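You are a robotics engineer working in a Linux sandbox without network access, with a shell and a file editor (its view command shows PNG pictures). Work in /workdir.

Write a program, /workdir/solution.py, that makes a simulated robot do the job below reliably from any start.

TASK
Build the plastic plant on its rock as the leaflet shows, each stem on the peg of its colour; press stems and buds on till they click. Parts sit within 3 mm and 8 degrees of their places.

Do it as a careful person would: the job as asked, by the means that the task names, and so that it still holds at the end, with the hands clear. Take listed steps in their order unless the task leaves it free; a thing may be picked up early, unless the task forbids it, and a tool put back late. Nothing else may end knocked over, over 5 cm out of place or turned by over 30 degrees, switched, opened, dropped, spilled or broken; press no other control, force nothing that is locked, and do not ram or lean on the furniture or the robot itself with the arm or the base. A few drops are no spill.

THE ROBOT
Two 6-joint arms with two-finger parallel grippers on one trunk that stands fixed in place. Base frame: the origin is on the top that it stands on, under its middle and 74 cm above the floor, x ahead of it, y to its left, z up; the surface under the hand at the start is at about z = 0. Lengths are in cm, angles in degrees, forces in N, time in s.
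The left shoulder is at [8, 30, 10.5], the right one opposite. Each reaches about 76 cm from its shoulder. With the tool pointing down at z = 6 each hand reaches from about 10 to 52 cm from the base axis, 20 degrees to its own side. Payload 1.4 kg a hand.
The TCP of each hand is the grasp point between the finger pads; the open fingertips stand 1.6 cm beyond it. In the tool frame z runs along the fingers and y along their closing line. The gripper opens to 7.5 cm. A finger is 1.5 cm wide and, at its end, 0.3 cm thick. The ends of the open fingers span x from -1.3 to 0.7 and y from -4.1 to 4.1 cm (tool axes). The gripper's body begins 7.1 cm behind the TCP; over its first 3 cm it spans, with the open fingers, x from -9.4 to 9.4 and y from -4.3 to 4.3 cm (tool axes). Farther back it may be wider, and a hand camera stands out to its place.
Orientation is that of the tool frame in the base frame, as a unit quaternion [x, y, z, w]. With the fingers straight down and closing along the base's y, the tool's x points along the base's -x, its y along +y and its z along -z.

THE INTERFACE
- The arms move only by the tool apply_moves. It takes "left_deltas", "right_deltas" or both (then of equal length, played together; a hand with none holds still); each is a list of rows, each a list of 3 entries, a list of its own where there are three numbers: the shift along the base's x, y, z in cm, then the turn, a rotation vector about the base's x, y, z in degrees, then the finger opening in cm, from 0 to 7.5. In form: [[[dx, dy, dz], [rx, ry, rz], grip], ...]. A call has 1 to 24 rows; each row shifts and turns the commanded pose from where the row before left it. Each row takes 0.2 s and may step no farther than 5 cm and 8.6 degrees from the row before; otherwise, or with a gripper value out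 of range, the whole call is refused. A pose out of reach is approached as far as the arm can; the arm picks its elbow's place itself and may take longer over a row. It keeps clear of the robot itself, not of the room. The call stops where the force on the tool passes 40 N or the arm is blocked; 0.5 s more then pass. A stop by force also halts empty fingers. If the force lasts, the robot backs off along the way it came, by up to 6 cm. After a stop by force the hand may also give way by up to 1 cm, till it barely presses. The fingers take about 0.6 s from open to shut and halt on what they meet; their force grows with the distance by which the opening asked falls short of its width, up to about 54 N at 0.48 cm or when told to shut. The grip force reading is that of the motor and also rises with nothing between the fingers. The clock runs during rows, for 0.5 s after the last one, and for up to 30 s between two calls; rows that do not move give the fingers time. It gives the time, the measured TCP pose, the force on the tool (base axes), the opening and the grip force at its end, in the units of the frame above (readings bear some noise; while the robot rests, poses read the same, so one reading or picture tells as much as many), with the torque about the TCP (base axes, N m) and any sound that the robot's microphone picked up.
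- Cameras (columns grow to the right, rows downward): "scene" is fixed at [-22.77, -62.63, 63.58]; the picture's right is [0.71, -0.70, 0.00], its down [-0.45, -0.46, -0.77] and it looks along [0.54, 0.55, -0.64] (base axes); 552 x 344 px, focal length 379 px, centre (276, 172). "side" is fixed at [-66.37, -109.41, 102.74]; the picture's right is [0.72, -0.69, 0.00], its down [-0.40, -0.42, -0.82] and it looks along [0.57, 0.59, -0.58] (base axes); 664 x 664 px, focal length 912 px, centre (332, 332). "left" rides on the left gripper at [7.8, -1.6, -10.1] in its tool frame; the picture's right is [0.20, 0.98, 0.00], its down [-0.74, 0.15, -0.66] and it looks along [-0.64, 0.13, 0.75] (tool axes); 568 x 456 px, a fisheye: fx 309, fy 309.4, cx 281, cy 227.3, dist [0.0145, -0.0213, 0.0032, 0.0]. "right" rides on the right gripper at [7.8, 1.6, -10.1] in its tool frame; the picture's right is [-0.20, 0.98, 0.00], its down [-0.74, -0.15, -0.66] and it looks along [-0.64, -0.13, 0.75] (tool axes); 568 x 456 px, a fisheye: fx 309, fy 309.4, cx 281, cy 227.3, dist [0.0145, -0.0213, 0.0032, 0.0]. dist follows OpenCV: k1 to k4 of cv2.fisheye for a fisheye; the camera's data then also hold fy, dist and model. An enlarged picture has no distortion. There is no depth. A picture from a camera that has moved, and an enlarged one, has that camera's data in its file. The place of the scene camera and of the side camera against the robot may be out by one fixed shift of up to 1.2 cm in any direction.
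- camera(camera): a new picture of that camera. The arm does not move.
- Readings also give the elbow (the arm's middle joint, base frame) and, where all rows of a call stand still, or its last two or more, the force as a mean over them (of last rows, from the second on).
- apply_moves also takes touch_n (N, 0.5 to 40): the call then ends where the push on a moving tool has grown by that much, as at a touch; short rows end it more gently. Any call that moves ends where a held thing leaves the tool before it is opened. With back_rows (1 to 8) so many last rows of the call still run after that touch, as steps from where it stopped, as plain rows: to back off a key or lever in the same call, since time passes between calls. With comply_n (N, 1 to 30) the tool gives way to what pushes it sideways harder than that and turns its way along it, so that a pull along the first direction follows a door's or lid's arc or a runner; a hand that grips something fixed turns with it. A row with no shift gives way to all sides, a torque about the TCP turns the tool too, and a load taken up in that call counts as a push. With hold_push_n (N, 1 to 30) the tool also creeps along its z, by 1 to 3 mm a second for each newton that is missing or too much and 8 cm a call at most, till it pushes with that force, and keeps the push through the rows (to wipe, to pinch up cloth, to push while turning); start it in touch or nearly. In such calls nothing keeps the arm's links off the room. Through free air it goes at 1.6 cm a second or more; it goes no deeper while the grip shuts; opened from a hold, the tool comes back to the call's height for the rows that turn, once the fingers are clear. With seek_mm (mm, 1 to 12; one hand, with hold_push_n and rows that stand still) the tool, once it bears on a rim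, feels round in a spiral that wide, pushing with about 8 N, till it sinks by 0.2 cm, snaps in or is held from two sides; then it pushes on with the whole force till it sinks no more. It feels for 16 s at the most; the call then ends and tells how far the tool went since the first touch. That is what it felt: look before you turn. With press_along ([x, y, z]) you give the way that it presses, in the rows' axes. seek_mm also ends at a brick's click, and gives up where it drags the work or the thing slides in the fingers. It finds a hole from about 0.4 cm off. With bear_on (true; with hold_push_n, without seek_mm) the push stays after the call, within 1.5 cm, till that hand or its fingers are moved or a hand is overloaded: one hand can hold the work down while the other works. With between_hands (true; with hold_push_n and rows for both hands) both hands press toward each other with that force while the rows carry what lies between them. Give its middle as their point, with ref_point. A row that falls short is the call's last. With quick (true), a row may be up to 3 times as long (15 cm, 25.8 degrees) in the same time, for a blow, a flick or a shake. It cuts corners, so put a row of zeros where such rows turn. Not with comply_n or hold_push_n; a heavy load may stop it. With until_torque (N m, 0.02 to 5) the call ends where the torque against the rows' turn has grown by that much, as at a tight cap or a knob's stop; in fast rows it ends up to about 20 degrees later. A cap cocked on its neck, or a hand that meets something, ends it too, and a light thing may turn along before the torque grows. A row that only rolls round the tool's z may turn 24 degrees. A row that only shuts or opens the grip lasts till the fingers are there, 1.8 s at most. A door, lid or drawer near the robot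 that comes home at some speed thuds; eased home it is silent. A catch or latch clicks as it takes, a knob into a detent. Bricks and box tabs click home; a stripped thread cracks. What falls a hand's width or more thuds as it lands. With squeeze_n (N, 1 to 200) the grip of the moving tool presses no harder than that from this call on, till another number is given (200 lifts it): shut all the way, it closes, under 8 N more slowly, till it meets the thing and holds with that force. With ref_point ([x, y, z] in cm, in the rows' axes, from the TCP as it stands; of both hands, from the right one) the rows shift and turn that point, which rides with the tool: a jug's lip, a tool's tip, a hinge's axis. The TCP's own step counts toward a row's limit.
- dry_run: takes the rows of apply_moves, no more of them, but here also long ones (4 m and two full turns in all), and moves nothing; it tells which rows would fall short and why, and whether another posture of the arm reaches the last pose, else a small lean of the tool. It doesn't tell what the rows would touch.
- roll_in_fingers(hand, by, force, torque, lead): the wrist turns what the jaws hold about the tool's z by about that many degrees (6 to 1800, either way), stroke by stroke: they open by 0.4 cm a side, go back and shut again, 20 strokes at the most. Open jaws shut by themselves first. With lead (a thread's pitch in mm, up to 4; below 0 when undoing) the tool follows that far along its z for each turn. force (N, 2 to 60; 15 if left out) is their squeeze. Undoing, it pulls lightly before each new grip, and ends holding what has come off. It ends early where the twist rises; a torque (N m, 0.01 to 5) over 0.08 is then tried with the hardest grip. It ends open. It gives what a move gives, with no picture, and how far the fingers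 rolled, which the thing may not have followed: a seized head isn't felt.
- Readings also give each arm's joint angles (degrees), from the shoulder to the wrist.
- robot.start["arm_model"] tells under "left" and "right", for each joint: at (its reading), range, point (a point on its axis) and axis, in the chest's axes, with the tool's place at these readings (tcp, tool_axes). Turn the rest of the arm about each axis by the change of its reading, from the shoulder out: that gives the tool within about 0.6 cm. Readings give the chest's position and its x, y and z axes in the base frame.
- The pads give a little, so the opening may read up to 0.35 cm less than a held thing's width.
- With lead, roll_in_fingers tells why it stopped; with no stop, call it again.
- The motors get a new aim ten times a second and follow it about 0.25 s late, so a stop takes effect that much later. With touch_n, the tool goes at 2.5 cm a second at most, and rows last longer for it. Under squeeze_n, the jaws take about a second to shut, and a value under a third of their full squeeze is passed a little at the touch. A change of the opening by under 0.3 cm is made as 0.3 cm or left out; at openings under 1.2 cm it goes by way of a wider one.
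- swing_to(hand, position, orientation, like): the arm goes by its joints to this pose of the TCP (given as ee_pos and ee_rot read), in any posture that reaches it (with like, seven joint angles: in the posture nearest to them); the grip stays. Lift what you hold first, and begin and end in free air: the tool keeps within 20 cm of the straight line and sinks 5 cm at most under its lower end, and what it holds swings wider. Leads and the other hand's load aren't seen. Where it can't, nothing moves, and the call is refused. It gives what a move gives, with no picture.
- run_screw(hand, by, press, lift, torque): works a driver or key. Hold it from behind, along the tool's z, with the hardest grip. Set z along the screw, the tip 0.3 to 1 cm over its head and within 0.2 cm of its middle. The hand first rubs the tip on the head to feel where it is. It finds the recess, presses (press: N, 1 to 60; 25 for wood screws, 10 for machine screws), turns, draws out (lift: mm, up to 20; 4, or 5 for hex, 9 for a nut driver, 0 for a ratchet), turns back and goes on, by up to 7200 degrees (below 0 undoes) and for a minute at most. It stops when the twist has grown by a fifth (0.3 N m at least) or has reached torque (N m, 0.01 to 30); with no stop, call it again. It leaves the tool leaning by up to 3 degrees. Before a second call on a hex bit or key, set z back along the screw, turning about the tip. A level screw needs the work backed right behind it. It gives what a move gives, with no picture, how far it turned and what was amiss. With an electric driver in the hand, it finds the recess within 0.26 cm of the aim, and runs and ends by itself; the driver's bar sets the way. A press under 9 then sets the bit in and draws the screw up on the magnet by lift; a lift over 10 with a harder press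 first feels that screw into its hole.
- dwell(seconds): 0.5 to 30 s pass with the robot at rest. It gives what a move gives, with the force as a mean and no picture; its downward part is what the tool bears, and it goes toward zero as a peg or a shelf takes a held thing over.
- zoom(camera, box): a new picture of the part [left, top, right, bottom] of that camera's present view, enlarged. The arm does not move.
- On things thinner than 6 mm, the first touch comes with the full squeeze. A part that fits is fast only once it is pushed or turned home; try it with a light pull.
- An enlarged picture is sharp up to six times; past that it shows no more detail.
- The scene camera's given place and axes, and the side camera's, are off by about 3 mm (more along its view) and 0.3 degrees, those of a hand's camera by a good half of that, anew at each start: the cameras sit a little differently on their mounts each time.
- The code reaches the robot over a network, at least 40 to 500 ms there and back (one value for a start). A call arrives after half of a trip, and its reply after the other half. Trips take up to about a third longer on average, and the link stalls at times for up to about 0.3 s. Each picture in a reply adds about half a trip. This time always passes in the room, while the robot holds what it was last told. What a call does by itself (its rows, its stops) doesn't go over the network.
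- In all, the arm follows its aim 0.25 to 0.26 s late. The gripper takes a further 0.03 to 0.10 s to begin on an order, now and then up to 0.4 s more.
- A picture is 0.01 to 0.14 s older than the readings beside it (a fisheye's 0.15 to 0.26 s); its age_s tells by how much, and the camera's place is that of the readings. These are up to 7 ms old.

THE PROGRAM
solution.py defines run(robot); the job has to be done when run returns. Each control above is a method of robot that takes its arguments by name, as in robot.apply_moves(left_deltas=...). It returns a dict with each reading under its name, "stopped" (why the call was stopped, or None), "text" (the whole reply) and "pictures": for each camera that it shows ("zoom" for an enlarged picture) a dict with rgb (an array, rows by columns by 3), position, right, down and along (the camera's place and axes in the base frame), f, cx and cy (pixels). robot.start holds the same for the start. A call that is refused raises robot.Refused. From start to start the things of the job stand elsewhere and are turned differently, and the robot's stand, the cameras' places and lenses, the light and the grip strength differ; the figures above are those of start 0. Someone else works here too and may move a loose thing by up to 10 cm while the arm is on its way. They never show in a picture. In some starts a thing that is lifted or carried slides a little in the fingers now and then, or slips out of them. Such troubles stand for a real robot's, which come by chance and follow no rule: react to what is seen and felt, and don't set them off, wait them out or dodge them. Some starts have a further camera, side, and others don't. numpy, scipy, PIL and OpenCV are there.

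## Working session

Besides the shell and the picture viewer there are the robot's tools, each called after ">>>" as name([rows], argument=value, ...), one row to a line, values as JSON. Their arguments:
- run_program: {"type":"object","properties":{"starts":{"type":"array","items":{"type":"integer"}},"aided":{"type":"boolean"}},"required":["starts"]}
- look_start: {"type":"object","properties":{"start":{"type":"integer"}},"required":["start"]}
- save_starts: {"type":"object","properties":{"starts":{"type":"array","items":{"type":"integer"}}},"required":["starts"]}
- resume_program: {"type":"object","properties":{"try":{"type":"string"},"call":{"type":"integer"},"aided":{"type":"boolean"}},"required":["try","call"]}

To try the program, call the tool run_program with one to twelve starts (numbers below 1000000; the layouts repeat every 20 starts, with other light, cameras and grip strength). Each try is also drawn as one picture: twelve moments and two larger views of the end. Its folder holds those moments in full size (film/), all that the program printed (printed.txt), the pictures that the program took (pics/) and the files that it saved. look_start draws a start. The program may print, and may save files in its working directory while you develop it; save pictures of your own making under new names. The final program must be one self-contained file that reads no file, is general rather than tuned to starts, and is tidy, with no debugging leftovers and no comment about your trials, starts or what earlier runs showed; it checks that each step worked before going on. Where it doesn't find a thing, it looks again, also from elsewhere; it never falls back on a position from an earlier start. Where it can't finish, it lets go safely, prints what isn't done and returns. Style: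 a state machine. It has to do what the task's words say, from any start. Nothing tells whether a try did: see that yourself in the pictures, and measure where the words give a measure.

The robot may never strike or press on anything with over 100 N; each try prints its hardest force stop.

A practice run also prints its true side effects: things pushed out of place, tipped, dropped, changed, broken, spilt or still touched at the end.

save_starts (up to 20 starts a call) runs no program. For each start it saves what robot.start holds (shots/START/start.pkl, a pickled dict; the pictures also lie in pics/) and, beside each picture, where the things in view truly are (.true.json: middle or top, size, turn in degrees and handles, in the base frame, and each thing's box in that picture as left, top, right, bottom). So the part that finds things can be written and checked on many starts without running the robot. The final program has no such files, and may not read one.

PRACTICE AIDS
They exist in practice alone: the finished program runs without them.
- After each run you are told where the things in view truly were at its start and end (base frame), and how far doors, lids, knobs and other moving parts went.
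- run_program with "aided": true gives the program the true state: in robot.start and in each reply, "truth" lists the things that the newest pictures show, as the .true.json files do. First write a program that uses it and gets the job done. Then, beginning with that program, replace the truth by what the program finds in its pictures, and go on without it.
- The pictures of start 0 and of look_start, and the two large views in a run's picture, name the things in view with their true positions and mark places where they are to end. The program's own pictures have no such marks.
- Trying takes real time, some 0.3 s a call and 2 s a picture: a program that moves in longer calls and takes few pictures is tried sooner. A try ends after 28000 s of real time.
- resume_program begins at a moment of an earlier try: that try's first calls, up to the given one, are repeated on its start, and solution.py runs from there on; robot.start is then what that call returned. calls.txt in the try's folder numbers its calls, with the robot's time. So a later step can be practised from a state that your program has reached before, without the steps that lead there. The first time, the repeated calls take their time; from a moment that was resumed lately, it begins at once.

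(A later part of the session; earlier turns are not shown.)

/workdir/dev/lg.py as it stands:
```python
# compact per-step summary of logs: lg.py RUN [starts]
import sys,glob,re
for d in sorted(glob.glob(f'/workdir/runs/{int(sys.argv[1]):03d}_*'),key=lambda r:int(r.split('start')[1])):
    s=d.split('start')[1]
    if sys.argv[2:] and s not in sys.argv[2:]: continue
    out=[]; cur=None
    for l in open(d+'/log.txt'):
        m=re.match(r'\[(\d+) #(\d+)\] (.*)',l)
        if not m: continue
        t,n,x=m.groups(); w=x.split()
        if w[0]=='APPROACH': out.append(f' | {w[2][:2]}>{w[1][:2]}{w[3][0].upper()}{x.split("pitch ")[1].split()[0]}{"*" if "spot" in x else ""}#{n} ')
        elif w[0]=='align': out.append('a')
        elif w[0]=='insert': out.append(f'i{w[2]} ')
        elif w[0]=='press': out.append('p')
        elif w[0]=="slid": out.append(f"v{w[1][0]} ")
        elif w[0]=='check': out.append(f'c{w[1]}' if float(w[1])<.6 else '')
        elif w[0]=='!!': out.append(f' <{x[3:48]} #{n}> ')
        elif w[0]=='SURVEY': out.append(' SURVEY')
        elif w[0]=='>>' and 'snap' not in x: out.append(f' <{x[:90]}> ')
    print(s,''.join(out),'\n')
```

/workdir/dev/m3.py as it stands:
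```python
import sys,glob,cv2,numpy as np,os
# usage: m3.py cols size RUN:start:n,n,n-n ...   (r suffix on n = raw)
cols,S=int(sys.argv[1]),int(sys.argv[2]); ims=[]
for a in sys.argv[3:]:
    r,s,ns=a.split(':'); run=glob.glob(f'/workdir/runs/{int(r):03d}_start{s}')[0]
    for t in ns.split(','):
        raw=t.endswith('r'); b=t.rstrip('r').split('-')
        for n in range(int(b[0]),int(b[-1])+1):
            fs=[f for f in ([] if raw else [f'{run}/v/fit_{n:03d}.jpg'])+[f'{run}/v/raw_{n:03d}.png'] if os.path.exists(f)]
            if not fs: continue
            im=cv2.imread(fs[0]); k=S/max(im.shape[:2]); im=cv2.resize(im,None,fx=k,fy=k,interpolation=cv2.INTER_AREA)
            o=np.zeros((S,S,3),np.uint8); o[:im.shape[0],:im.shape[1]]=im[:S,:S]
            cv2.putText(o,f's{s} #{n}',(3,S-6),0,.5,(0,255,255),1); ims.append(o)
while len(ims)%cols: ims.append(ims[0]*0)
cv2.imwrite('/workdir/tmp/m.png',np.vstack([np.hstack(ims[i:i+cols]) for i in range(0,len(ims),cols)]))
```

>>> run_program(starts=[45,42,48,34,36,37,38,39])

```text
start 45: the program ran to its end; ended at 2120 s after 1069 calls; force stops 0; side effects: none; picture: runs/031_start45/film.png
truly, at the start (base frame, cm): cast rock base middle [33.0, -8.0, 1.4], turned -90.0 degrees; broad green leaf ring middle [45.0, 8.8, 1.3], turned 90.0 degrees; feathery teal leaf ring middle [45.0, 16.7, 1.3], turned 113.0 degrees; feathery teal leaf ring middle [36.0, 16.7, 1.3], turned 136.0 degrees; red leaf ring middle [33.7, -32.7, 1.3], turned 159.0 degrees; small yellow leaf ring middle [33.8, -40.7, 1.3], turned -178.0 degrees; broad green leaf ring middle [36.0, 24.6, 1.3], turned 101.0 degrees; broad green leaf ring middle [36.0, 8.8, 1.3], turned 124.0 degrees; feathery teal leaf ring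 middle [27.0, 24.6, 1.3], turned 147.0 degrees; feathery teal leaf ring middle [27.0, 16.7, 1.3], turned 170.0 degrees; red leaf ring middle [11.4, -41.2, 0.9], turned 61.0 degrees; small yellow leaf ring middle [33.8, -24.7, 1.3], turned -144.0 degrees; broad green leaf ring middle [27.0, 8.8, 1.3], turned 112.0 degrees; red leaf ring middle [26.6, -24.6, 1.3], turned 135.0 degrees; small yellow leaf ring middle [26.7, -32.7, 1.3], turned 158.0 degrees; black plant stem middle [46.0, -40.7, 6.3], turned -90.0 degrees
truly, at the end (base frame, cm): cast rock base middle [33.0, -7.9, 1.4], turned -90.0 degrees; broad green leaf ring middle [33.0, -7.9, 6.3], turned 56.0 degrees; feathery teal leaf ring middle [33.0, -8.0, 8.1], turned 80.0 degrees; feathery teal leaf ring middle [32.9, -1.0, 6.3], turned 114.0 degrees; red leaf ring middle [32.9, -15.0, 6.3], turned -167.0 degrees; small yellow leaf ring middle [33.0, -15.0, 8.1], turned -130.0 degrees; broad green leaf ring middle [33.0, -1.0, 4.5], turned 29.0 degrees; broad green leaf ring middle [33.0, -8.0, 4.5], turned 151.0 degrees; feathery teal leaf ring middle [33.0, -7.9, 9.9], turned 46.0 degrees; feathery teal leaf ring middle [33.0, -1.0, 8.1], turned 142.0 degrees; red leaf ring middle [33.1, -7.8, 11.7], turned 61.0 degrees; small yellow leaf ring middle [33.0, -1.0, 11.7], turned -125.0 degrees; broad green leaf ring middle [33.0, -15.0, 4.5], turned 93.0 degrees; red leaf ring middle [32.8, -1.0, 9.9], turned -169.0 degrees; small yellow leaf ring middle [33.0, -7.9, 13.5], turned -143.0 degrees; black plant stem middle [33.0, -0.9, 7.7], turned -23.0 degrees
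real time 2602 cpu 83

start 42: the program ran to its end; ended at 1963 s after 986 calls; force stops 0; side effects: none; picture: runs/031_start42/film.png
truly, at the start (base frame, cm): cast rock base middle [33.0, 2.0, 1.4], turned -90.0 degrees; broad green leaf ring middle [45.0, 18.8, 1.3], turned 90.0 degrees; feathery teal leaf ring middle [45.0, 26.7, 1.3], turned 113.0 degrees; feathery teal leaf ring middle [36.0, 26.7, 1.3], turned 136.0 degrees; red leaf ring middle [33.7, -22.7, 1.3], turned 159.0 degrees; small yellow leaf ring middle [33.8, -30.7, 1.3], turned -178.0 degrees; broad green leaf ring middle [36.0, 34.6, 1.3], turned 101.0 degrees; broad green leaf ring middle [36.0, 18.8, 1.3], turned 124.0 degrees; feathery teal leaf ring middle [27.0, 34.6, 1.3], turned 147.0 degrees; feathery teal leaf ring middle [27.0, 26.7, 1.3], turned 170.0 degrees; red leaf ring middle [15.5, -33.1, 0.9], turned -100.0 degrees; small yellow leaf ring middle [33.8, -14.7, 1.3], turned -144.0 degrees; broad green leaf ring middle [27.0, 18.8, 1.3], turned 112.0 degrees; red leaf ring middle [26.6, -14.6, 1.3], turned 135.0 degrees; small yellow leaf ring middle [26.7, -22.7, 1.3], turned 158.0 degrees; black plant stem middle [46.0, -30.7, 6.3], turned -90.0 degrees
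truly, at the end (base frame, cm): cast rock base middle [33.0, 2.0, 1.4], turned -90.0 degrees; broad green leaf ring middle [33.0, 2.0, 6.3], turned 57.0 degrees; feathery teal leaf ring middle [33.0, 9.0, 8.1], turned 84.0 degrees; feathery teal leaf ring middle [33.0, 9.0, 6.3], turned 118.0 degrees; red leaf ring middle [33.0, -5.0, 6.3], turned -167.0 degrees; small yellow leaf ring middle [33.0, 9.0, 11.7], turned -125.0 degrees; broad green leaf ring middle [33.1, 9.0, 4.5], turned 30.0 degrees; broad green leaf ring middle [33.0, -4.9, 4.5], turned 92.0 degrees; feathery teal leaf ring middle [33.0, 2.0, 8.1], turned 79.0 degrees; feathery teal leaf ring middle [33.0, 2.1, 9.9], turned 105.0 degrees; red leaf ring middle [33.1, 2.0, 11.7], turned -44.0 degrees; small yellow leaf ring middle [33.0, -5.0, 8.1], turned -130.0 degrees; broad green leaf ring middle [33.0, 2.0, 4.5], turned 90.0 degrees; red leaf ring middle [32.9, 9.0, 9.9], turned 139.0 degrees; small yellow leaf ring middle [33.0, 2.0, 13.5], turned -147.0 degrees; black plant stem middle [33.0, 9.0, 7.7], turned -30.0 degrees
real time 2262 cpu 81

start 48: the program ran to its end; ended at 1999 s after 1024 calls; force stops 0; side effects: none; picture: runs/031_start48/film.png
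truly, at the start (base frame, cm): cast rock base middle [33.0, 2.0, 1.4], turned -90.0 degrees; broad green leaf ring middle [45.0, 18.8, 1.3], turned 90.0 degrees; feathery teal leaf ring middle [45.0, 26.7, 1.3], turned 113.0 degrees; feathery teal leaf ring middle [36.0, 26.7, 1.3], turned 136.0 degrees; red leaf ring middle [33.7, -22.7, 1.3], turned 159.0 degrees; small yellow leaf ring middle [33.8, -30.7, 1.3], turned -178.0 degrees; broad green leaf ring middle [36.0, 34.6, 1.3], turned 101.0 degrees; broad green leaf ring middle [36.0, 18.8, 1.3], turned 124.0 degrees; feathery teal leaf ring middle [27.0, 34.6, 1.3], turned 147.0 degrees; feathery teal leaf ring middle [27.0, 26.7, 1.3], turned 170.0 degrees; red leaf ring middle [17.9, -39.5, 0.9], turned 59.0 degrees; small yellow leaf ring middle [33.8, -14.7, 1.3], turned -144.0 degrees; broad green leaf ring middle [27.0, 18.8, 1.3], turned 112.0 degrees; red leaf ring middle [26.6, -14.6, 1.3], turned 135.0 degrees; small yellow leaf ring middle [26.7, -22.7, 1.3], turned 158.0 degrees; black plant stem middle [46.0, -30.7, 6.3], turned -90.0 degrees
truly, at the end (base frame, cm): cast rock base middle [33.0, 2.0, 1.4], turned -90.0 degrees; broad green leaf ring middle [33.0, 2.0, 6.3], turned 54.0 degrees; feathery teal leaf ring middle [33.0, 9.0, 8.1], turned 79.0 degrees; feathery teal leaf ring middle [33.0, 9.0, 6.3], turned 115.0 degrees; red leaf ring middle [32.8, -5.0, 6.3], turned -166.0 degrees; small yellow leaf ring middle [32.9, 9.0, 11.7], turned -124.0 degrees; broad green leaf ring middle [33.0, -5.0, 4.5], turned 30.0 degrees; broad green leaf ring middle [33.0, 9.0, 4.5], turned 89.0 degrees; feathery teal leaf ring middle [32.9, 2.0, 8.1], turned 77.0 degrees; feathery teal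 leaf ring middle [33.0, 2.0, 9.9], turned 104.0 degrees; red leaf ring middle [32.9, 1.9, 11.7], turned -145.0 degrees; small yellow leaf ring middle [33.0, -5.0, 8.1], turned -129.0 degrees; broad green leaf ring middle [33.0, 2.0, 4.5], turned 88.0 degrees; red leaf ring middle [32.9, 9.1, 9.9], turned 140.0 degrees; small yellow leaf ring middle [33.0, 2.0, 13.5], turned -146.0 degrees; black plant stem middle [33.0, 9.0, 7.7], turned -23.0 degrees
approach: the part is not where it was
grasp: the fingers did not close on the part
grasp: the fingers did not close on the part
not done at the black peg: purple bud
real time 2160 cpu 85

start 34: the program ran to its end; ended at 1651 s after 955 calls; force stops 0; side effects: none; picture: runs/031_start34/film.png
truly, at the start (base frame, cm): cast rock base middle [33.4, 1.9, 1.4], turned -90.0 degrees; broad green leaf ring middle [45.3, 18.8, 1.3], turned 90.0 degrees; feathery teal leaf ring middle [45.3, 26.7, 1.3], turned 113.0 degrees; feathery teal leaf ring middle [36.3, 26.6, 1.3], turned 136.0 degrees; red leaf ring middle [34.2, -22.7, 1.3], turned 159.0 degrees; small yellow leaf ring middle [34.4, -30.8, 1.3], turned -178.0 degrees; broad green leaf ring middle [36.2, 34.5, 1.3], turned 101.0 degrees; broad green leaf ring middle [36.3, 18.7, 1.3], turned 124.0 degrees; feathery teal leaf ring middle [27.2, 34.5, 1.3], turned 147.0 degrees; feathery teal leaf ring middle [27.3, 26.6, 1.3], turned 170.0 degrees; red leaf ring middle [27.1, -30.8, 1.3], turned -167.0 degrees; small yellow leaf ring middle [34.3, -14.8, 1.3], turned -144.0 degrees; broad green leaf ring middle [27.3, 18.7, 1.3], turned 112.0 degrees; red leaf ring middle [27.1, -14.7, 1.3], turned 135.0 degrees; small yellow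 leaf ring middle [27.2, -22.8, 1.3], turned 158.0 degrees; black plant stem middle [46.6, -30.7, 6.3], turned -90.0 degrees
truly, at the end (base frame, cm): cast rock base middle [33.4, 1.9, 1.4], turned -89.0 degrees; broad green leaf ring middle [33.4, 1.9, 6.3], turned 53.0 degrees; feathery teal leaf ring middle [33.3, 8.9, 8.1], turned 80.0 degrees; feathery teal leaf ring middle [33.4, 8.9, 6.3], turned 116.0 degrees; red leaf ring middle [33.3, -5.2, 6.3], turned -167.0 degrees; small yellow leaf ring middle [33.3, 8.9, 11.7], turned -126.0 degrees; broad green leaf ring middle [33.4, -5.0, 4.5], turned 32.0 degrees; broad green leaf ring middle [33.4, 8.9, 4.5], turned 90.0 degrees; feathery teal leaf ring middle [33.3, 1.9, 9.9], turned 107.0 degrees; feathery teal leaf ring middle [33.4, 1.9, 8.1], turned 142.0 degrees; red leaf ring middle [33.4, 1.8, 11.7], turned -95.0 degrees; small yellow leaf ring middle [33.4, -5.1, 8.1], turned -129.0 degrees; broad green leaf ring middle [33.4, 1.9, 4.5], turned 91.0 degrees; red leaf ring middle [33.2, 9.0, 9.9], turned 139.0 degrees; small yellow leaf ring middle [33.4, 2.0, 13.5], turned 169.0 degrees; black plant stem middle [33.3, 8.9, 7.7], turned -31.0 degrees
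approach: the part is not where it was
real time 1881 cpu 80

start 36: the program ran to its end; ended at 1505 s after 885 calls; force stops 0; side effects: none; picture: runs/031_start36/film.png
truly, at the start (base frame, cm): cast rock base middle [33.0, 2.0, 1.4], turned -90.0 degrees; broad green leaf ring middle [45.0, 18.8, 1.3], turned 90.0 degrees; feathery teal leaf ring middle [45.0, 26.7, 1.3], turned 113.0 degrees; feathery teal leaf ring middle [36.0, 26.7, 1.3], turned 136.0 degrees; red leaf ring middle [33.7, -22.7, 1.3], turned 159.0 degrees; small yellow leaf ring middle [33.8, -30.7, 1.3], turned -178.0 degrees; broad green leaf ring middle [36.0, 34.6, 1.3], turned 101.0 degrees; broad green leaf ring middle [36.0, 18.8, 1.3], turned 124.0 degrees; feathery teal leaf ring middle [27.0, 34.6, 1.3], turned 147.0 degrees; feathery teal leaf ring middle [27.0, 26.7, 1.3], turned 170.0 degrees; red leaf ring middle [17.3, -31.3, 0.9], turned -13.0 degrees; small yellow leaf ring middle [33.8, -14.7, 1.3], turned -144.0 degrees; broad green leaf ring middle [27.0, 18.8, 1.3], turned 112.0 degrees; red leaf ring middle [26.6, -14.6, 1.3], turned 135.0 degrees; small yellow leaf ring middle [26.7, -22.7, 1.3], turned 158.0 degrees; black plant stem middle [46.0, -30.7, 6.3], turned -90.0 degrees
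truly, at the end (base frame, cm): cast rock base middle [33.0, 2.0, 1.4], turned -90.0 degrees; broad green leaf ring middle [33.0, 2.1, 6.3], turned 56.0 degrees; feathery teal leaf ring middle [33.0, 9.0, 8.1], turned 79.0 degrees; feathery teal leaf ring middle [33.0, 9.0, 6.3], turned 117.0 degrees; red leaf ring middle [32.9, -5.1, 6.3], turned -167.0 degrees; small yellow leaf ring middle [33.0, 9.0, 11.7], turned -124.0 degrees; broad green leaf ring middle [33.0, 9.0, 4.5], turned 32.0 degrees; broad green leaf ring middle [33.0, -5.1, 4.5], turned 91.0 degrees; feathery teal leaf ring middle [33.0, 2.0, 8.1], turned 79.0 degrees; feathery teal leaf ring middle [33.0, 2.0, 9.9], turned 105.0 degrees; red leaf ring middle [33.1, 2.0, 11.7], turned 9.0 degrees; small yellow leaf ring middle [33.0, -5.0, 8.1], turned -130.0 degrees; broad green leaf ring middle [33.0, 2.0, 4.5], turned 90.0 degrees; red leaf ring middle [32.9, 9.1, 9.9], turned 141.0 degrees; small yellow leaf ring middle [33.0, 2.0, 13.5], turned -147.0 degrees; black plant stem middle [33.0, 9.0, 7.7], turned -33.0 degrees
real time 1730 cpu 73

start 37: the program ran to its end; ended at 1749 s after 969 calls; force stops 0; side effects: none; picture: runs/031_start37/film.png
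truly, at the start (base frame, cm): cast rock base middle [33.0, 2.0, 1.4], turned -90.0 degrees; broad green leaf ring middle [45.0, 18.8, 1.3], turned 90.0 degrees; feathery teal leaf ring middle [45.0, 26.7, 1.3], turned 113.0 degrees; feathery teal leaf ring middle [36.0, 26.7, 1.3], turned 136.0 degrees; red leaf ring middle [33.7, -22.7, 1.3], turned 159.0 degrees; small yellow leaf ring middle [33.8, -30.7, 1.3], turned -178.0 degrees; broad green leaf ring middle [36.0, 34.6, 1.3], turned 101.0 degrees; broad green leaf ring middle [36.0, 18.8, 1.3], turned 124.0 degrees; feathery teal leaf ring middle [27.0, 34.6, 1.3], turned 147.0 degrees; feathery teal leaf ring middle [27.0, 26.7, 1.3], turned 170.0 degrees; red leaf ring middle [26.6, -30.7, 1.3], turned -167.0 degrees; small yellow leaf ring middle [33.8, -14.7, 1.3], turned -144.0 degrees; broad green leaf ring middle [27.0, 18.8, 1.3], turned 112.0 degrees; red leaf ring middle [26.6, -14.6, 1.3], turned 135.0 degrees; small yellow leaf ring middle [26.7, -22.7, 1.3], turned 158.0 degrees; black plant stem middle [46.0, -30.7, 6.3], turned -90.0 degrees
truly, at the end (base frame, cm): cast rock base middle [33.0, 2.0, 1.4], turned -90.0 degrees; broad green leaf ring middle [32.9, 2.1, 6.3], turned 56.0 degrees; feathery teal leaf ring middle [32.9, 9.0, 8.1], turned 79.0 degrees; feathery teal leaf ring middle [33.0, 9.1, 6.3], turned 115.0 degrees; red leaf ring middle [32.9, -5.1, 6.3], turned -165.0 degrees; small yellow leaf ring middle [32.9, 9.0, 11.7], turned -124.0 degrees; broad green leaf ring middle [32.9, 9.0, 4.5], turned 30.0 degrees; broad green leaf ring middle [33.0, -4.9, 4.5], turned 91.0 degrees; feathery teal leaf ring middle [33.0, 2.0, 8.1], turned 79.0 degrees; feathery teal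 leaf ring middle [32.9, 2.0, 9.9], turned 105.0 degrees; red leaf ring middle [33.0, 1.9, 11.7], turned -94.0 degrees; small yellow leaf ring middle [33.0, -5.0, 8.1], turned -129.0 degrees; broad green leaf ring middle [32.9, 2.0, 4.5], turned 91.0 degrees; red leaf ring middle [32.9, 9.1, 9.9], turned 139.0 degrees; small yellow leaf ring middle [32.9, 2.0, 13.5], turned 170.0 degrees; black plant stem middle [33.0, 9.0, 7.7], turned -43.0 degrees
set_down: the right arm fell short of its aim
grasp: the pose is out of reach
real time 1944 cpu 77

start 38: the program ran to its end; ended at 1550 s after 914 calls; force stops 0; side effects: none; picture: runs/031_start38/film.png
truly, at the start (base frame, cm): cast rock base middle [33.0, 2.0, 1.4], turned -90.0 degrees; broad green leaf ring middle [45.0, 18.8, 1.3], turned 90.0 degrees; feathery teal leaf ring middle [45.0, 26.7, 1.3], turned 113.0 degrees; feathery teal leaf ring middle [36.0, 26.7, 1.3], turned 136.0 degrees; red leaf ring middle [33.7, -22.7, 1.3], turned 159.0 degrees; small yellow leaf ring middle [33.8, -30.7, 1.3], turned -178.0 degrees; broad green leaf ring middle [36.0, 34.6, 1.3], turned 101.0 degrees; broad green leaf ring middle [36.0, 18.8, 1.3], turned 124.0 degrees; feathery teal leaf ring middle [27.0, 34.6, 1.3], turned 147.0 degrees; feathery teal leaf ring middle [27.0, 26.7, 1.3], turned 170.0 degrees; red leaf ring middle [26.6, -30.7, 1.3], turned -167.0 degrees; small yellow leaf ring middle [33.8, -14.7, 1.3], turned -144.0 degrees; broad green leaf ring middle [27.0, 18.8, 1.3], turned 112.0 degrees; red leaf ring middle [26.6, -14.6, 1.3], turned 135.0 degrees; small yellow leaf ring middle [26.7, -22.7, 1.3], turned 158.0 degrees; black plant stem middle [46.0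, -30.7, 6.3], turned -90.0 degrees
truly, at the end (base frame, cm): cast rock base middle [33.0, 2.0, 1.4], turned -90.0 degrees; broad green leaf ring middle [33.0, 2.1, 6.3], turned 56.0 degrees; feathery teal leaf ring middle [33.0, 9.0, 8.1], turned 80.0 degrees; feathery teal leaf ring middle [33.0, 9.0, 6.3], turned 115.0 degrees; red leaf ring middle [32.8, -5.0, 6.3], turned -166.0 degrees; small yellow leaf ring middle [33.0, 9.0, 11.7], turned -125.0 degrees; broad green leaf ring middle [33.0, 9.0, 4.5], turned 30.0 degrees; broad green leaf ring middle [32.9, -4.9, 4.5], turned 90.0 degrees; feathery teal leaf ring middle [33.0, 2.0, 8.1], turned 77.0 degrees; feathery teal leaf ring middle [33.0, 2.0, 9.9], turned 105.0 degrees; red leaf ring middle [33.0, 1.9, 11.7], turned -92.0 degrees; small yellow leaf ring middle [33.0, -5.0, 8.1], turned -129.0 degrees; broad green leaf ring middle [33.0, 2.0, 4.5], turned 90.0 degrees; red leaf ring middle [32.9, 9.0, 9.9], turned 138.0 degrees; small yellow leaf ring middle [33.0, 2.0, 13.5], turned 171.0 degrees; black plant stem middle [33.0, 9.0, 7.7], turned -31.0 degrees
real time 1930 cpu 75

start 39: the program ran to its end; ended at 1807 s after 933 calls; force stops 0; side effects: none; picture: runs/031_start39/film.png
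truly, at the start (base frame, cm): cast rock base middle [33.0, 2.0, 1.4], turned -90.0 degrees; broad green leaf ring middle [45.0, 18.8, 1.3], turned 90.0 degrees; feathery teal leaf ring middle [45.0, 26.7, 1.3], turned 113.0 degrees; feathery teal leaf ring middle [36.0, 26.7, 1.3], turned 136.0 degrees; red leaf ring middle [33.7, -22.7, 1.3], turned 159.0 degrees; small yellow leaf ring middle [33.8, -30.7, 1.3], turned -178.0 degrees; broad green leaf ring middle [36.0, 34.6, 1.3], turned 101.0 degrees; broad green leaf ring middle [36.0, 18.8, 1.3], turned 124.0 degrees; feathery teal leaf ring middle [27.0, 34.6, 1.3], turned 147.0 degrees; feathery teal leaf ring middle [27.0, 26.7, 1.3], turned 170.0 degrees; red leaf ring middle [30.1, -39.8, 0.9], turned -21.0 degrees; small yellow leaf ring middle [33.8, -14.7, 1.3], turned -144.0 degrees; broad green leaf ring middle [27.0, 18.8, 1.3], turned 112.0 degrees; red leaf ring middle [26.6, -14.6, 1.3], turned 135.0 degrees; small yellow leaf ring middle [26.7, -22.7, 1.3], turned 158.0 degrees; black plant stem middle [46.0, -30.7, 6.3], turned -90.0 degrees
truly, at the end (base frame, cm): cast rock base middle [32.9, 2.1, 1.4], turned -90.0 degrees; broad green leaf ring middle [32.9, 2.1, 6.3], turned 57.0 degrees; feathery teal leaf ring middle [32.9, 9.1, 8.1], turned 79.0 degrees; feathery teal leaf ring middle [32.9, 9.1, 6.3], turned 115.0 degrees; red leaf ring middle [32.8, -4.9, 6.3], turned -167.0 degrees; small yellow leaf ring middle [32.9, -5.0, 8.1], turned -129.0 degrees; broad green leaf ring middle [32.9, 9.0, 4.5], turned 30.0 degrees; broad green leaf ring middle [32.9, -4.9, 4.5], turned 90.0 degrees; feathery teal leaf ring middle [32.9, 2.0, 8.1], turned 77.0 degrees; feathery teal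 leaf ring middle [32.9, 2.1, 9.9], turned 106.0 degrees; red leaf ring middle [33.0, 2.2, 11.7], turned 64.0 degrees; small yellow leaf ring middle [32.9, 9.0, 11.7], turned -124.0 degrees; broad green leaf ring middle [32.8, 2.1, 4.5], turned 92.0 degrees; red leaf ring middle [32.8, 9.1, 9.9], turned 139.0 degrees; small yellow leaf ring middle [32.9, 2.1, 13.5], turned -145.0 degrees; black plant stem middle [32.9, 9.1, 7.7], turned -36.0 degrees
approach: the part is not where it was
real time 2050 cpu 76
```

```bash
cd /workdir/dev; python3 lg.py 31 | cut -c1-1800
```

```text
34  SURVEY | wh>whR22#41 aai0.49 pp | bl>blR22#50 aaai0.72 pppp | br>brR22#61 aaaai1.01 pppp | gr>whL22#74 aai0.71  | gr>blL22#83 aaai0.53 v4  | gr>brL22#94 ai0.69 v6  | gr>brL22#101 aai0.55 v5 c0.55 | te>blL22#110  <approach: the part is not where it was #111>  SURVEY | te>blL22#134 aai0.65 v4  | te>blL22#143 aai0.75 v2  | te>brL22#152 aai0.46 v4  | te>brL22#161 ai0.59 v2  | re>whR22#168 aai0.62  | re>blL22#177 aai0.64  | re>brR30#186 aai0.43  | ye>whR22#195 aai0.60  | ye>blR30#204 aai0.70  | ye>brR30#213 aai0.62  | or>whR22#222 aaaai0.61 pp | pu>blR30#235  <cannot go on as held #237>  | pu>blL22#237 aai0.47 pp | pi>brR78#246 aaaai0.11 i0.11  <rests on the tip #259> aaaai0.38  <no click #269>  | pi>brL22#269 p <real time 1881 cpu 80 #271>  

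36  SURVEY | wh>whR22#37 aaai0.52 ppp | bl>blR22#48 aai0.79 ppp | br>brR22#57 aaai0.73 pppp | gr>whL22#68 aai0.61  | gr>blL22#77 aaaai0.56 v4  | gr>brL22#90 aaai0.74 v6  | gr>brL22#101 aai0.53 v5 c0.49 | te>blL22#110 aaai0.64 v4  | te>blL22#121 aai0.51 v2  | te>brL22#130 aai0.73 v4  | te>brL22#139 aaaai0.53 v2  | re>whR22#152 aai0.56  | re>blL22#161 aaai0.64  | re>brR-15*#172  | re>brR30#174 aai0.73  | ye>whR22#183 aai0.45  | ye>blR30#192 aai0.60  | ye>brR30#201 aai0.79  | or>whR22#210 aaai0.63 pp | pu>blR50#221 aai0.55  <no click #230>  | pu>blL22#230 pp | pi>brR30#232 aaai0.54 pppp <real time 1730 cpu 73 #243>  

37  SURVEY | wh>whR22#42 aai0.58 ppp | bl>blR22#51 aaaai0.68 pppp | br>brR22#64 aaaai0.81 ppp | gr>whL22#77 aai0.99  | gr>blL22#86 ai0.94 v3  | gr>brL22#93 aai0.57 v6  | gr>brL22#102 aai0.80 v5 c0.49 | te>blL22#111 aai0.55 v4  | te>blL22#120 aai0.58 v2  | te>brL22#129 aai0.64 v4  | te>brL22#138 aai0.70 v2  | re>whR22#147 aai0.74  | re>blL22#156 aaaai0.58  | re>brR22#169 aai0.93  | ye>whR22#178 aaai0.50  | ye>blR30#189 aaai0.53  | ye>brR22#200 aaaai1.01  | or>whR22#213 aaai0.61 pp | pu>blR-80*#224  <   >> None ["right hand out of reach, approached as far as the arm can: row 1 (row 1: the >  <set_down: the right arm fell short of its aim #226>  SURVEY | pu>blR-80*#230  | pu>blR78#232  <grasp: the pose is out of reach #233>  SURVEY | pu>blR42#237 aai0.41  <no click #246>  | pu>blL22#246 pppp | pi>brR80#248  | pi>brR22#249 aai0.54 ppp <real time 1944 cpu 77 #258>  

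38  SURVEY | wh>whR22#36 aai0.66 pppppp <no click #45>  | wh>whR22#45 pppp | bl>blR22#47 aaaai0.71 pppp | br>brR22#60 aaai0.87 pppp | gr>whL22#71 aai0.72  | gr>blL22#80 aai0.79 v4  | gr>brL22#89 aai0.53 v6  | gr>brL22#98 aai0.67 v5 c0.50 | te>blL22#107 aai0.57 v4  | te>blL22#116 aai0.72 v2  | te>brL22#125 aai0.68 v4  | te>brL22#134 aaai0.61 v2  | re>whR22#145 aai0.65  | re>blL22#154 aaai0.67  | re>brR22#165 aai1.06  | ye>whR22#174 aai0.63  | ye>blR30#183  | ye>blR30#184 aai0.65  | ye>brR22#193 ai0.50  | or>whR22#200 aaai0.50 pp | pu>blR78#211 aai0.58  <no click #220>  | pu>blL22#220 pppppppp | pi>brR80#222  | pi>brR50#223 aaaai0.10 i0.08  <rests on the tip #236> aaaai0.09 i0.06  <rests on the tip #246> aaaai0.51 pp <real time 1930 cpu 75 #256>  

39  SURVEY | wh>whR22#38 aai0.54 ppp | bl>blR22#47 aai0.55 ppp | br>brR22#56 aaaai0.84 ppp | gr>whL22#69 aaai0.83  | gr>blL22#80 aai0.65 v5  | gr>brL22#89 aai0.57 v6  | gr>brL22#98 aaai0.64 v5 c0.50 | te>blL22#109 aai0.54 v4  | te>blL22#118 aai0.60 v2  | te>brL22#127 aaai0.60 v4  | te>brL22#138 aai0.67 v2  | re>whR22#147 aai0.53  | re>blL22#156 aaaai0.63  | re>brR22#169 aai0.89  | ye>whR22#178  <approach: the part is not where it was #179>  SURVEY | ye>whR22#193 aai0.51  | ye>blL22#202 aaaai0.70  | ye>brR22#215 aai0.82  | or>whR22#224 aai0.57 pp | pu>blR80*#233  | pu>blR78#234 aaai0.59  <no click #245>  | pu>blL22#245 pppp | pi>brR68#247  | pi>brR42#248 aaai0.50 ppppp <real time 2050 cpu 76 #259>  

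42  SURVEY | wh>whR22#42 aai0.55 ppp | bl>blR22#51 aaaaaai0.70 pppp | br>brR22#68 aaaai0.48 pppp | gr>whL22#81 aaai0.83  | gr>blL22#92 aaaaai0.64 v4  | gr>brL22#107 aaai0.88 v6  | gr>brL22#118 aaaai0.89 v5 c0.48 | te>blL22#131 aaai0.56 v4  | te>blL22#142 aaai0.74 v2  | te>brL22#153 aai0.61 v4  | te>brL22#162 aaai0.63 v2  | re>whR22#173 aai0.55  | re>blL22#182 aai0.81  | re>brR-15*#191  | re>brR22#193 aai0.58  | ye>whR22#202 aai0.61  | ye>blR30#211 aaaaai0.93  | ye>brR22#226 aaai0.88  | or>whR22#237 aai0.65 pppp | pu>blR78#246 aaai0.48  <no click #257>  | pu>blL22#257 pp | pi>brR22#259 aaai0.54 ppp <real time 2262 cpu 81 #270>  

45  SURVEY | wh>whR22#46 aaai0.53 pppp | bl>blR22#57 aaai0.76 pppp | br>brR22#68 aaai0.67 ppp | gr>whR22#79 aaaaaai0.65  | gr>blL22#96 aaai0.74 v4  | gr>brR22#107 aai0.54 v6  | gr>brL30#116 aai0.74 v5 c0.48 | te>blL22#125 aai0.76 v4  | te>blL22#134 aaaai0.45 v2 c0.59 | te>brL30#147 aai0.67 v4  | te>brL30#156 aai0.86 v2  | re>whR22#165 aaai0.53  | re>blR22#176 aaai0.62  | re>brR-0*#187  | re>brR22#189 aai0.69  | ye>whR22#198 aaaaai0.48  | ye>blR22#213 aai0.78  | ye>brR22#222 aai0.58  | or>whR22#231 aaai0.56 pppppp <no click #242>  | or>whR22#242 pppppppp <no click #244>  | or>whR22#244 ppp | pu>blR22#246 aaai0.60 ppp | pi>brR88#257 aaaaaaaai0.04 i0.59  <no click #279>  | pi>brR22#279 ppp <real time 2602 cpu 83 #281>  

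48  SURVEY | wh>whR22#36 aai0.97 pppp | bl>blR22#45 aaai0.74 ppp | br>brR22#56 aai0.82 pppp | gr>whL22#65 aaai0.87  | gr>blL22#76 aai0.72 v4  | gr>brL22#85 aai0.86 v6  | gr>brL22#94  <approach: the part is not where it was #95>  SURVEY | gr>brL22#120 aai0.67 v5 c0.51 | te>blL22#129 aai0.67 v4  | te>blL22#138 aaai0.50 v2  | te>brL22#149 aai0.73 v4  | te>brL22#158 aaaai0.50 v2  | re>whR22#171 aaai0.71  | re>blL22#182 aai0.65  | re>brR22#191 aai0.86  | ye>whR22#200 aai0.63  | ye>blR30#209 aai0.71  | ye>brR22#218 aai0.61  | or>whR22#227 aaaai0.62 pp | pu>blR-65*#240  | pu>blR58#242  | pu>blR68#243  | pu>blR42#244  <grasp: the fingers did not close on the part #245>  SURVEY | pu>blR-65*#249  | pu>blR78#251  | pu>blR68#252  | pu>blR42#253  <grasp: the fingers did not close on the part #254>  SURVEY | pu>blR-65*#258  | pu>blR58#260 aaai0.18 i0.11  <rests on the tip #271>  | pi>brR22#271 aaaai0.56 ppp <not done at the black peg: purple bud #284>  <real time 2160 cpu 85 #284>  
```

```bash
cd /workdir; sed -n '/#240\] CHOOSE/,$p' runs/031_start48/log.txt | cut -c1-170 | head -120; cd dev; python3 m3.py 6 260 31:48:241-264
```

```text
[1573 #240] CHOOSE
[1573 #240] call 817
[1573 #240] APPROACH black purple right [ 42.93 -20.27   1.04] pitch -65 spot
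[1581 #241] GRASP
[1593 #242] load 0.68 [ 0.89  0.57 -0.81] turn 9 1.92
[1593 #242] SET_DOWN
[1608 #242] CHOOSE
[1608 #242] call 833
[1608 #242] APPROACH black purple right [ 34.05 -21.81   1.35] pitch 58 
[1618 #243] CHOOSE
[1618 #243] call 838
[1618 #243] APPROACH black purple right [ 33.31 -22.67   2.41] pitch 68 
[1622 #244] CHOOSE
[1622 #244] call 842
[1622 #244] APPROACH black purple right [ 33.15 -22.68   1.72] pitch 42 
[1627 #245] GRASP
[1636 #245] !! grasp: the fingers did not close on the part
[1636 #245] RECOVER
[1640 #245] SURVEY
[1665 #249] CHOOSE
[1665 #249] call 864
[1665 #249] APPROACH black purple right [ 32.91 -18.64   1.01] pitch -65 spot
[1674 #250] GRASP
[1686 #251] load 0.70 [ 1.08  0.71 -0.97] turn 10 1.92
[1686 #251] SET_DOWN
[1701 #251] CHOOSE
[1701 #251] call 880
[1701 #251] APPROACH black purple right [ 34.01 -21.79   1.35] pitch 78 
[1710 #252] CHOOSE
[1710 #252] call 885
[1710 #252] APPROACH black purple right [ 33.34 -22.51   2.52] pitch 68 
[1716 #253] CHOOSE
[1716 #253] call 889
[1716 #253] APPROACH black purple right [ 33.   -22.91   1.88] pitch 42 
[1721 #254] GRASP
[1729 #254] !! grasp: the fingers did not close on the part
[1729 #254] RECOVER
[1734 #254] SURVEY
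[1759 #258] CHOOSE
[1759 #258] call 911
[1759 #258] APPROACH black purple right [ 34.56 -21.04   1.  ] pitch -65 spot
[1768 #259] GRASP
[1781 #260] load 0.74 [-0.1   0.1  -0.18] turn 2 1.87
[1781 #260] SET_DOWN
[1795 #260] CHOOSE
[1795 #260] call 927
[1795 #260] APPROACH black purple right [ 33.77 -13.42   1.2 ] pitch 58 
[1804 #261] GRASP
[1819 #262] load 0.98 [-0.21  0.34 -0.16] turn 7 1.9
[1819 #262] CARRY
[1849 #263] ALIGN
[1849 #265] align 0 [ 0.23 -0.11 -1.86] [ 0.9 -0.4 -0. ] miss 0.34 gap 1.68
[1861 #267] align 1 [ 0.03  0.2  -1.7 ] [-1.8 -0.6  0. ] miss 0.10 gap 1.70
[1865 #269] align 2 [ 0.09  0.16 -1.71] [-1.8 -0.8  0. ] miss 0.02 gap 1.71
[1865 #269] INSERT
[1870 #270] insert 0.6 0.18 [-0.7  0.6  1.3]
[1872 #271] insert 1.1 0.11 [-1.2 -2.  -0.5]
[1875 #271] !! rests on the tip
[1875 #271] RECOVER
[1884 #271] SET_DOWN
[1906 #271] RECOVER
[1906 #271] CHOOSE
[1906 #271] call 976
[1906 #271] APPROACH brown pink right [ 40.33 -25.72   0.41] pitch 22 
[1914 #272] GRASP
[1926 #273] load 0.93 [ 0.14 -0.01 -0.25] turn 3 1.92
[1926 #273] CARRY
[1944 #274] ALIGN
[1944 #276] align 0 [-0.01  0.22 -2.5 ] [ 1.7 -2.6 -0. ] miss 0.31 gap 2.45
[1950 #278] align 1 [ 0.03  0.17 -0.17] [1.3 0.7 0. ] miss 0.15 gap 0.17
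[1958 #280] align 2 [-0.02  0.09 -0.57] [ 2.1 -0.6  0.1] miss 0.08 gap 0.57
[1965 #282] align 3 [ 0.02  0.04 -0.58] [0.  1.2 0. ] miss 0.03 gap 0.58
[1965 #282] INSERT
[1969 #283] insert 0.6 0.56 [-0.6 -1.4  0.3]
[1969 #283] PRESS
[1971 #283] press 5 [-0.06 -0.   -0.07] [3.18 3.6  7.93] 1.9
[1973 #283] press 8 [-0.06 -0.01 -0.18] [2.18 2.57 9.6 ] 1.9
[1974 #283]    >> None ['heard: snap']
[1974 #283] press 11 [-0.07 -0.   -0.3 ] [ 1.45  2.34 10.98] 1.9
[1977 #283] RELEASE
[1991 #284] check 0.89 [-0.48 -0.32  0.47] spin 0
[1991 #284] CONFIRM
[1991 #284] CHOOSE
[1991 #284] call 1022
[1998 #284] !! not done at the black peg: purple bud
[1998 #284] !! real time 2160 cpu 85
```

View /workdir/tmp/m.png

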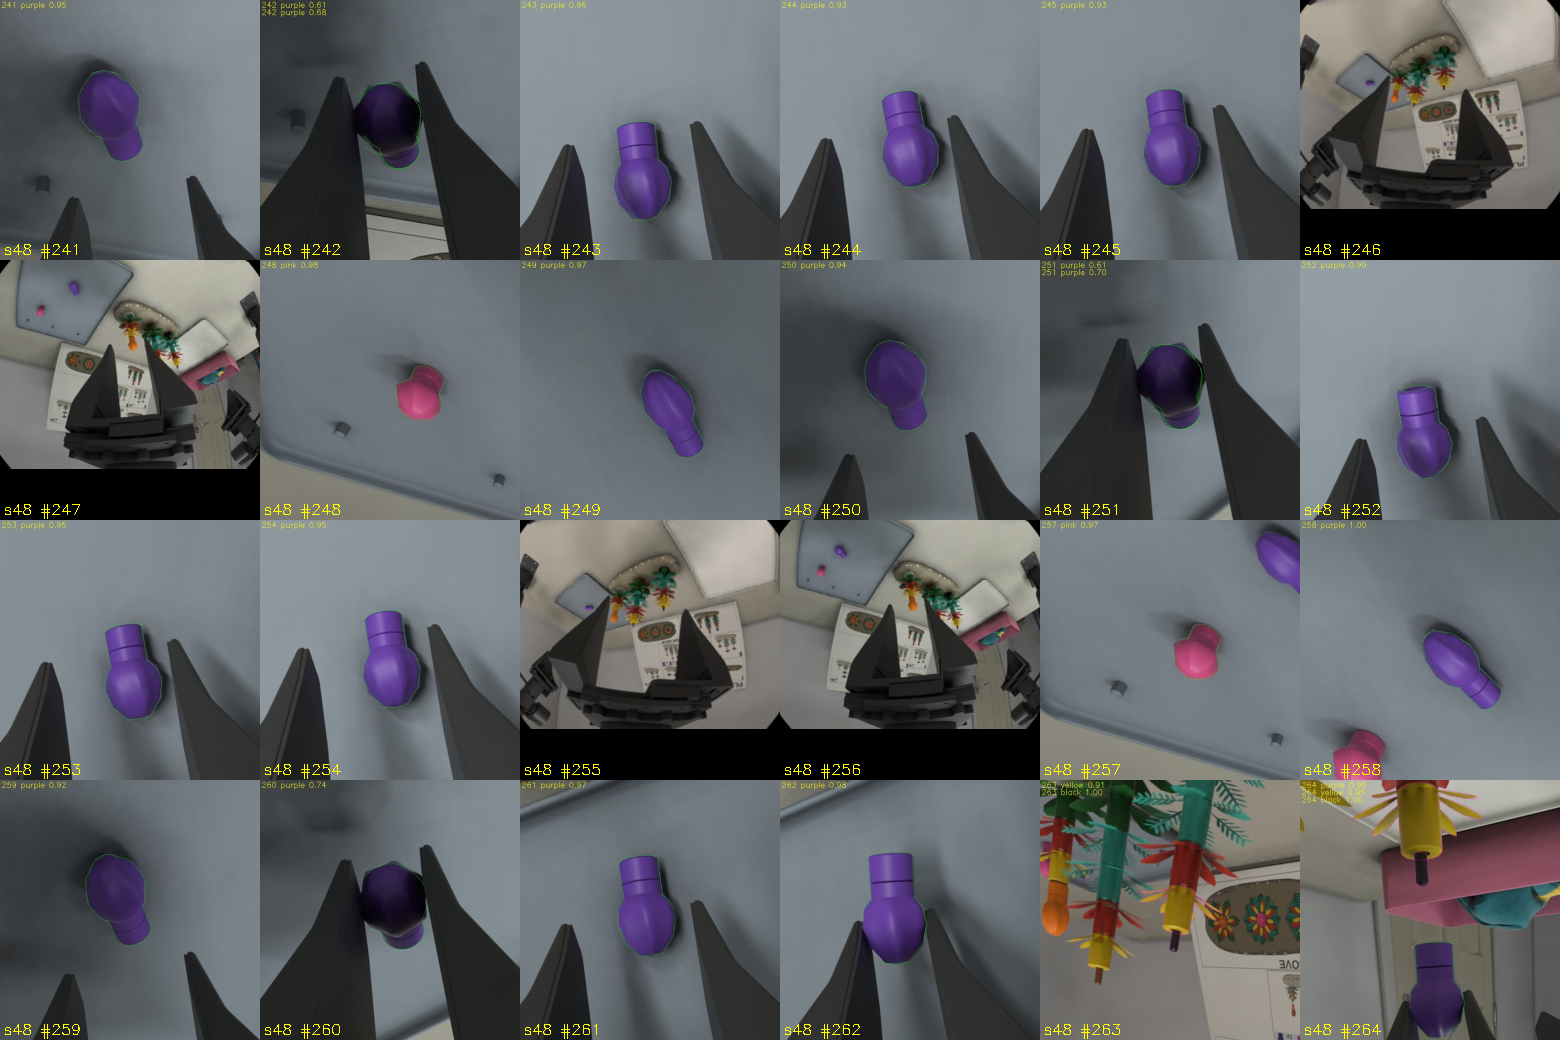

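```bash
cd /workdir/dev; cat st.py; python3 m3.py 4 390 31:48:265-271 31:38:231-236 31:38:245-246 31:45:276-278
```

```text
import sys,pickle,numpy as np
sys.path.insert(0,'/workdir')
import solution as S
from solution import *
np.set_printoptions(precision=2,suppress=True,linewidth=200)
def states(run,s): return pickle.load(open(f'/workdir/runs/{run:03d}_start{s}/states.pkl','rb'))
def state(run,s,name,n): return load_state([x for x in states(run,s) if x[1]==name and x[2]==n][-1][3])
def moves(run,s): return pickle.load(open(f'/workdir/runs/{run:03d}_start{s}/moves.pkl','rb'))
```

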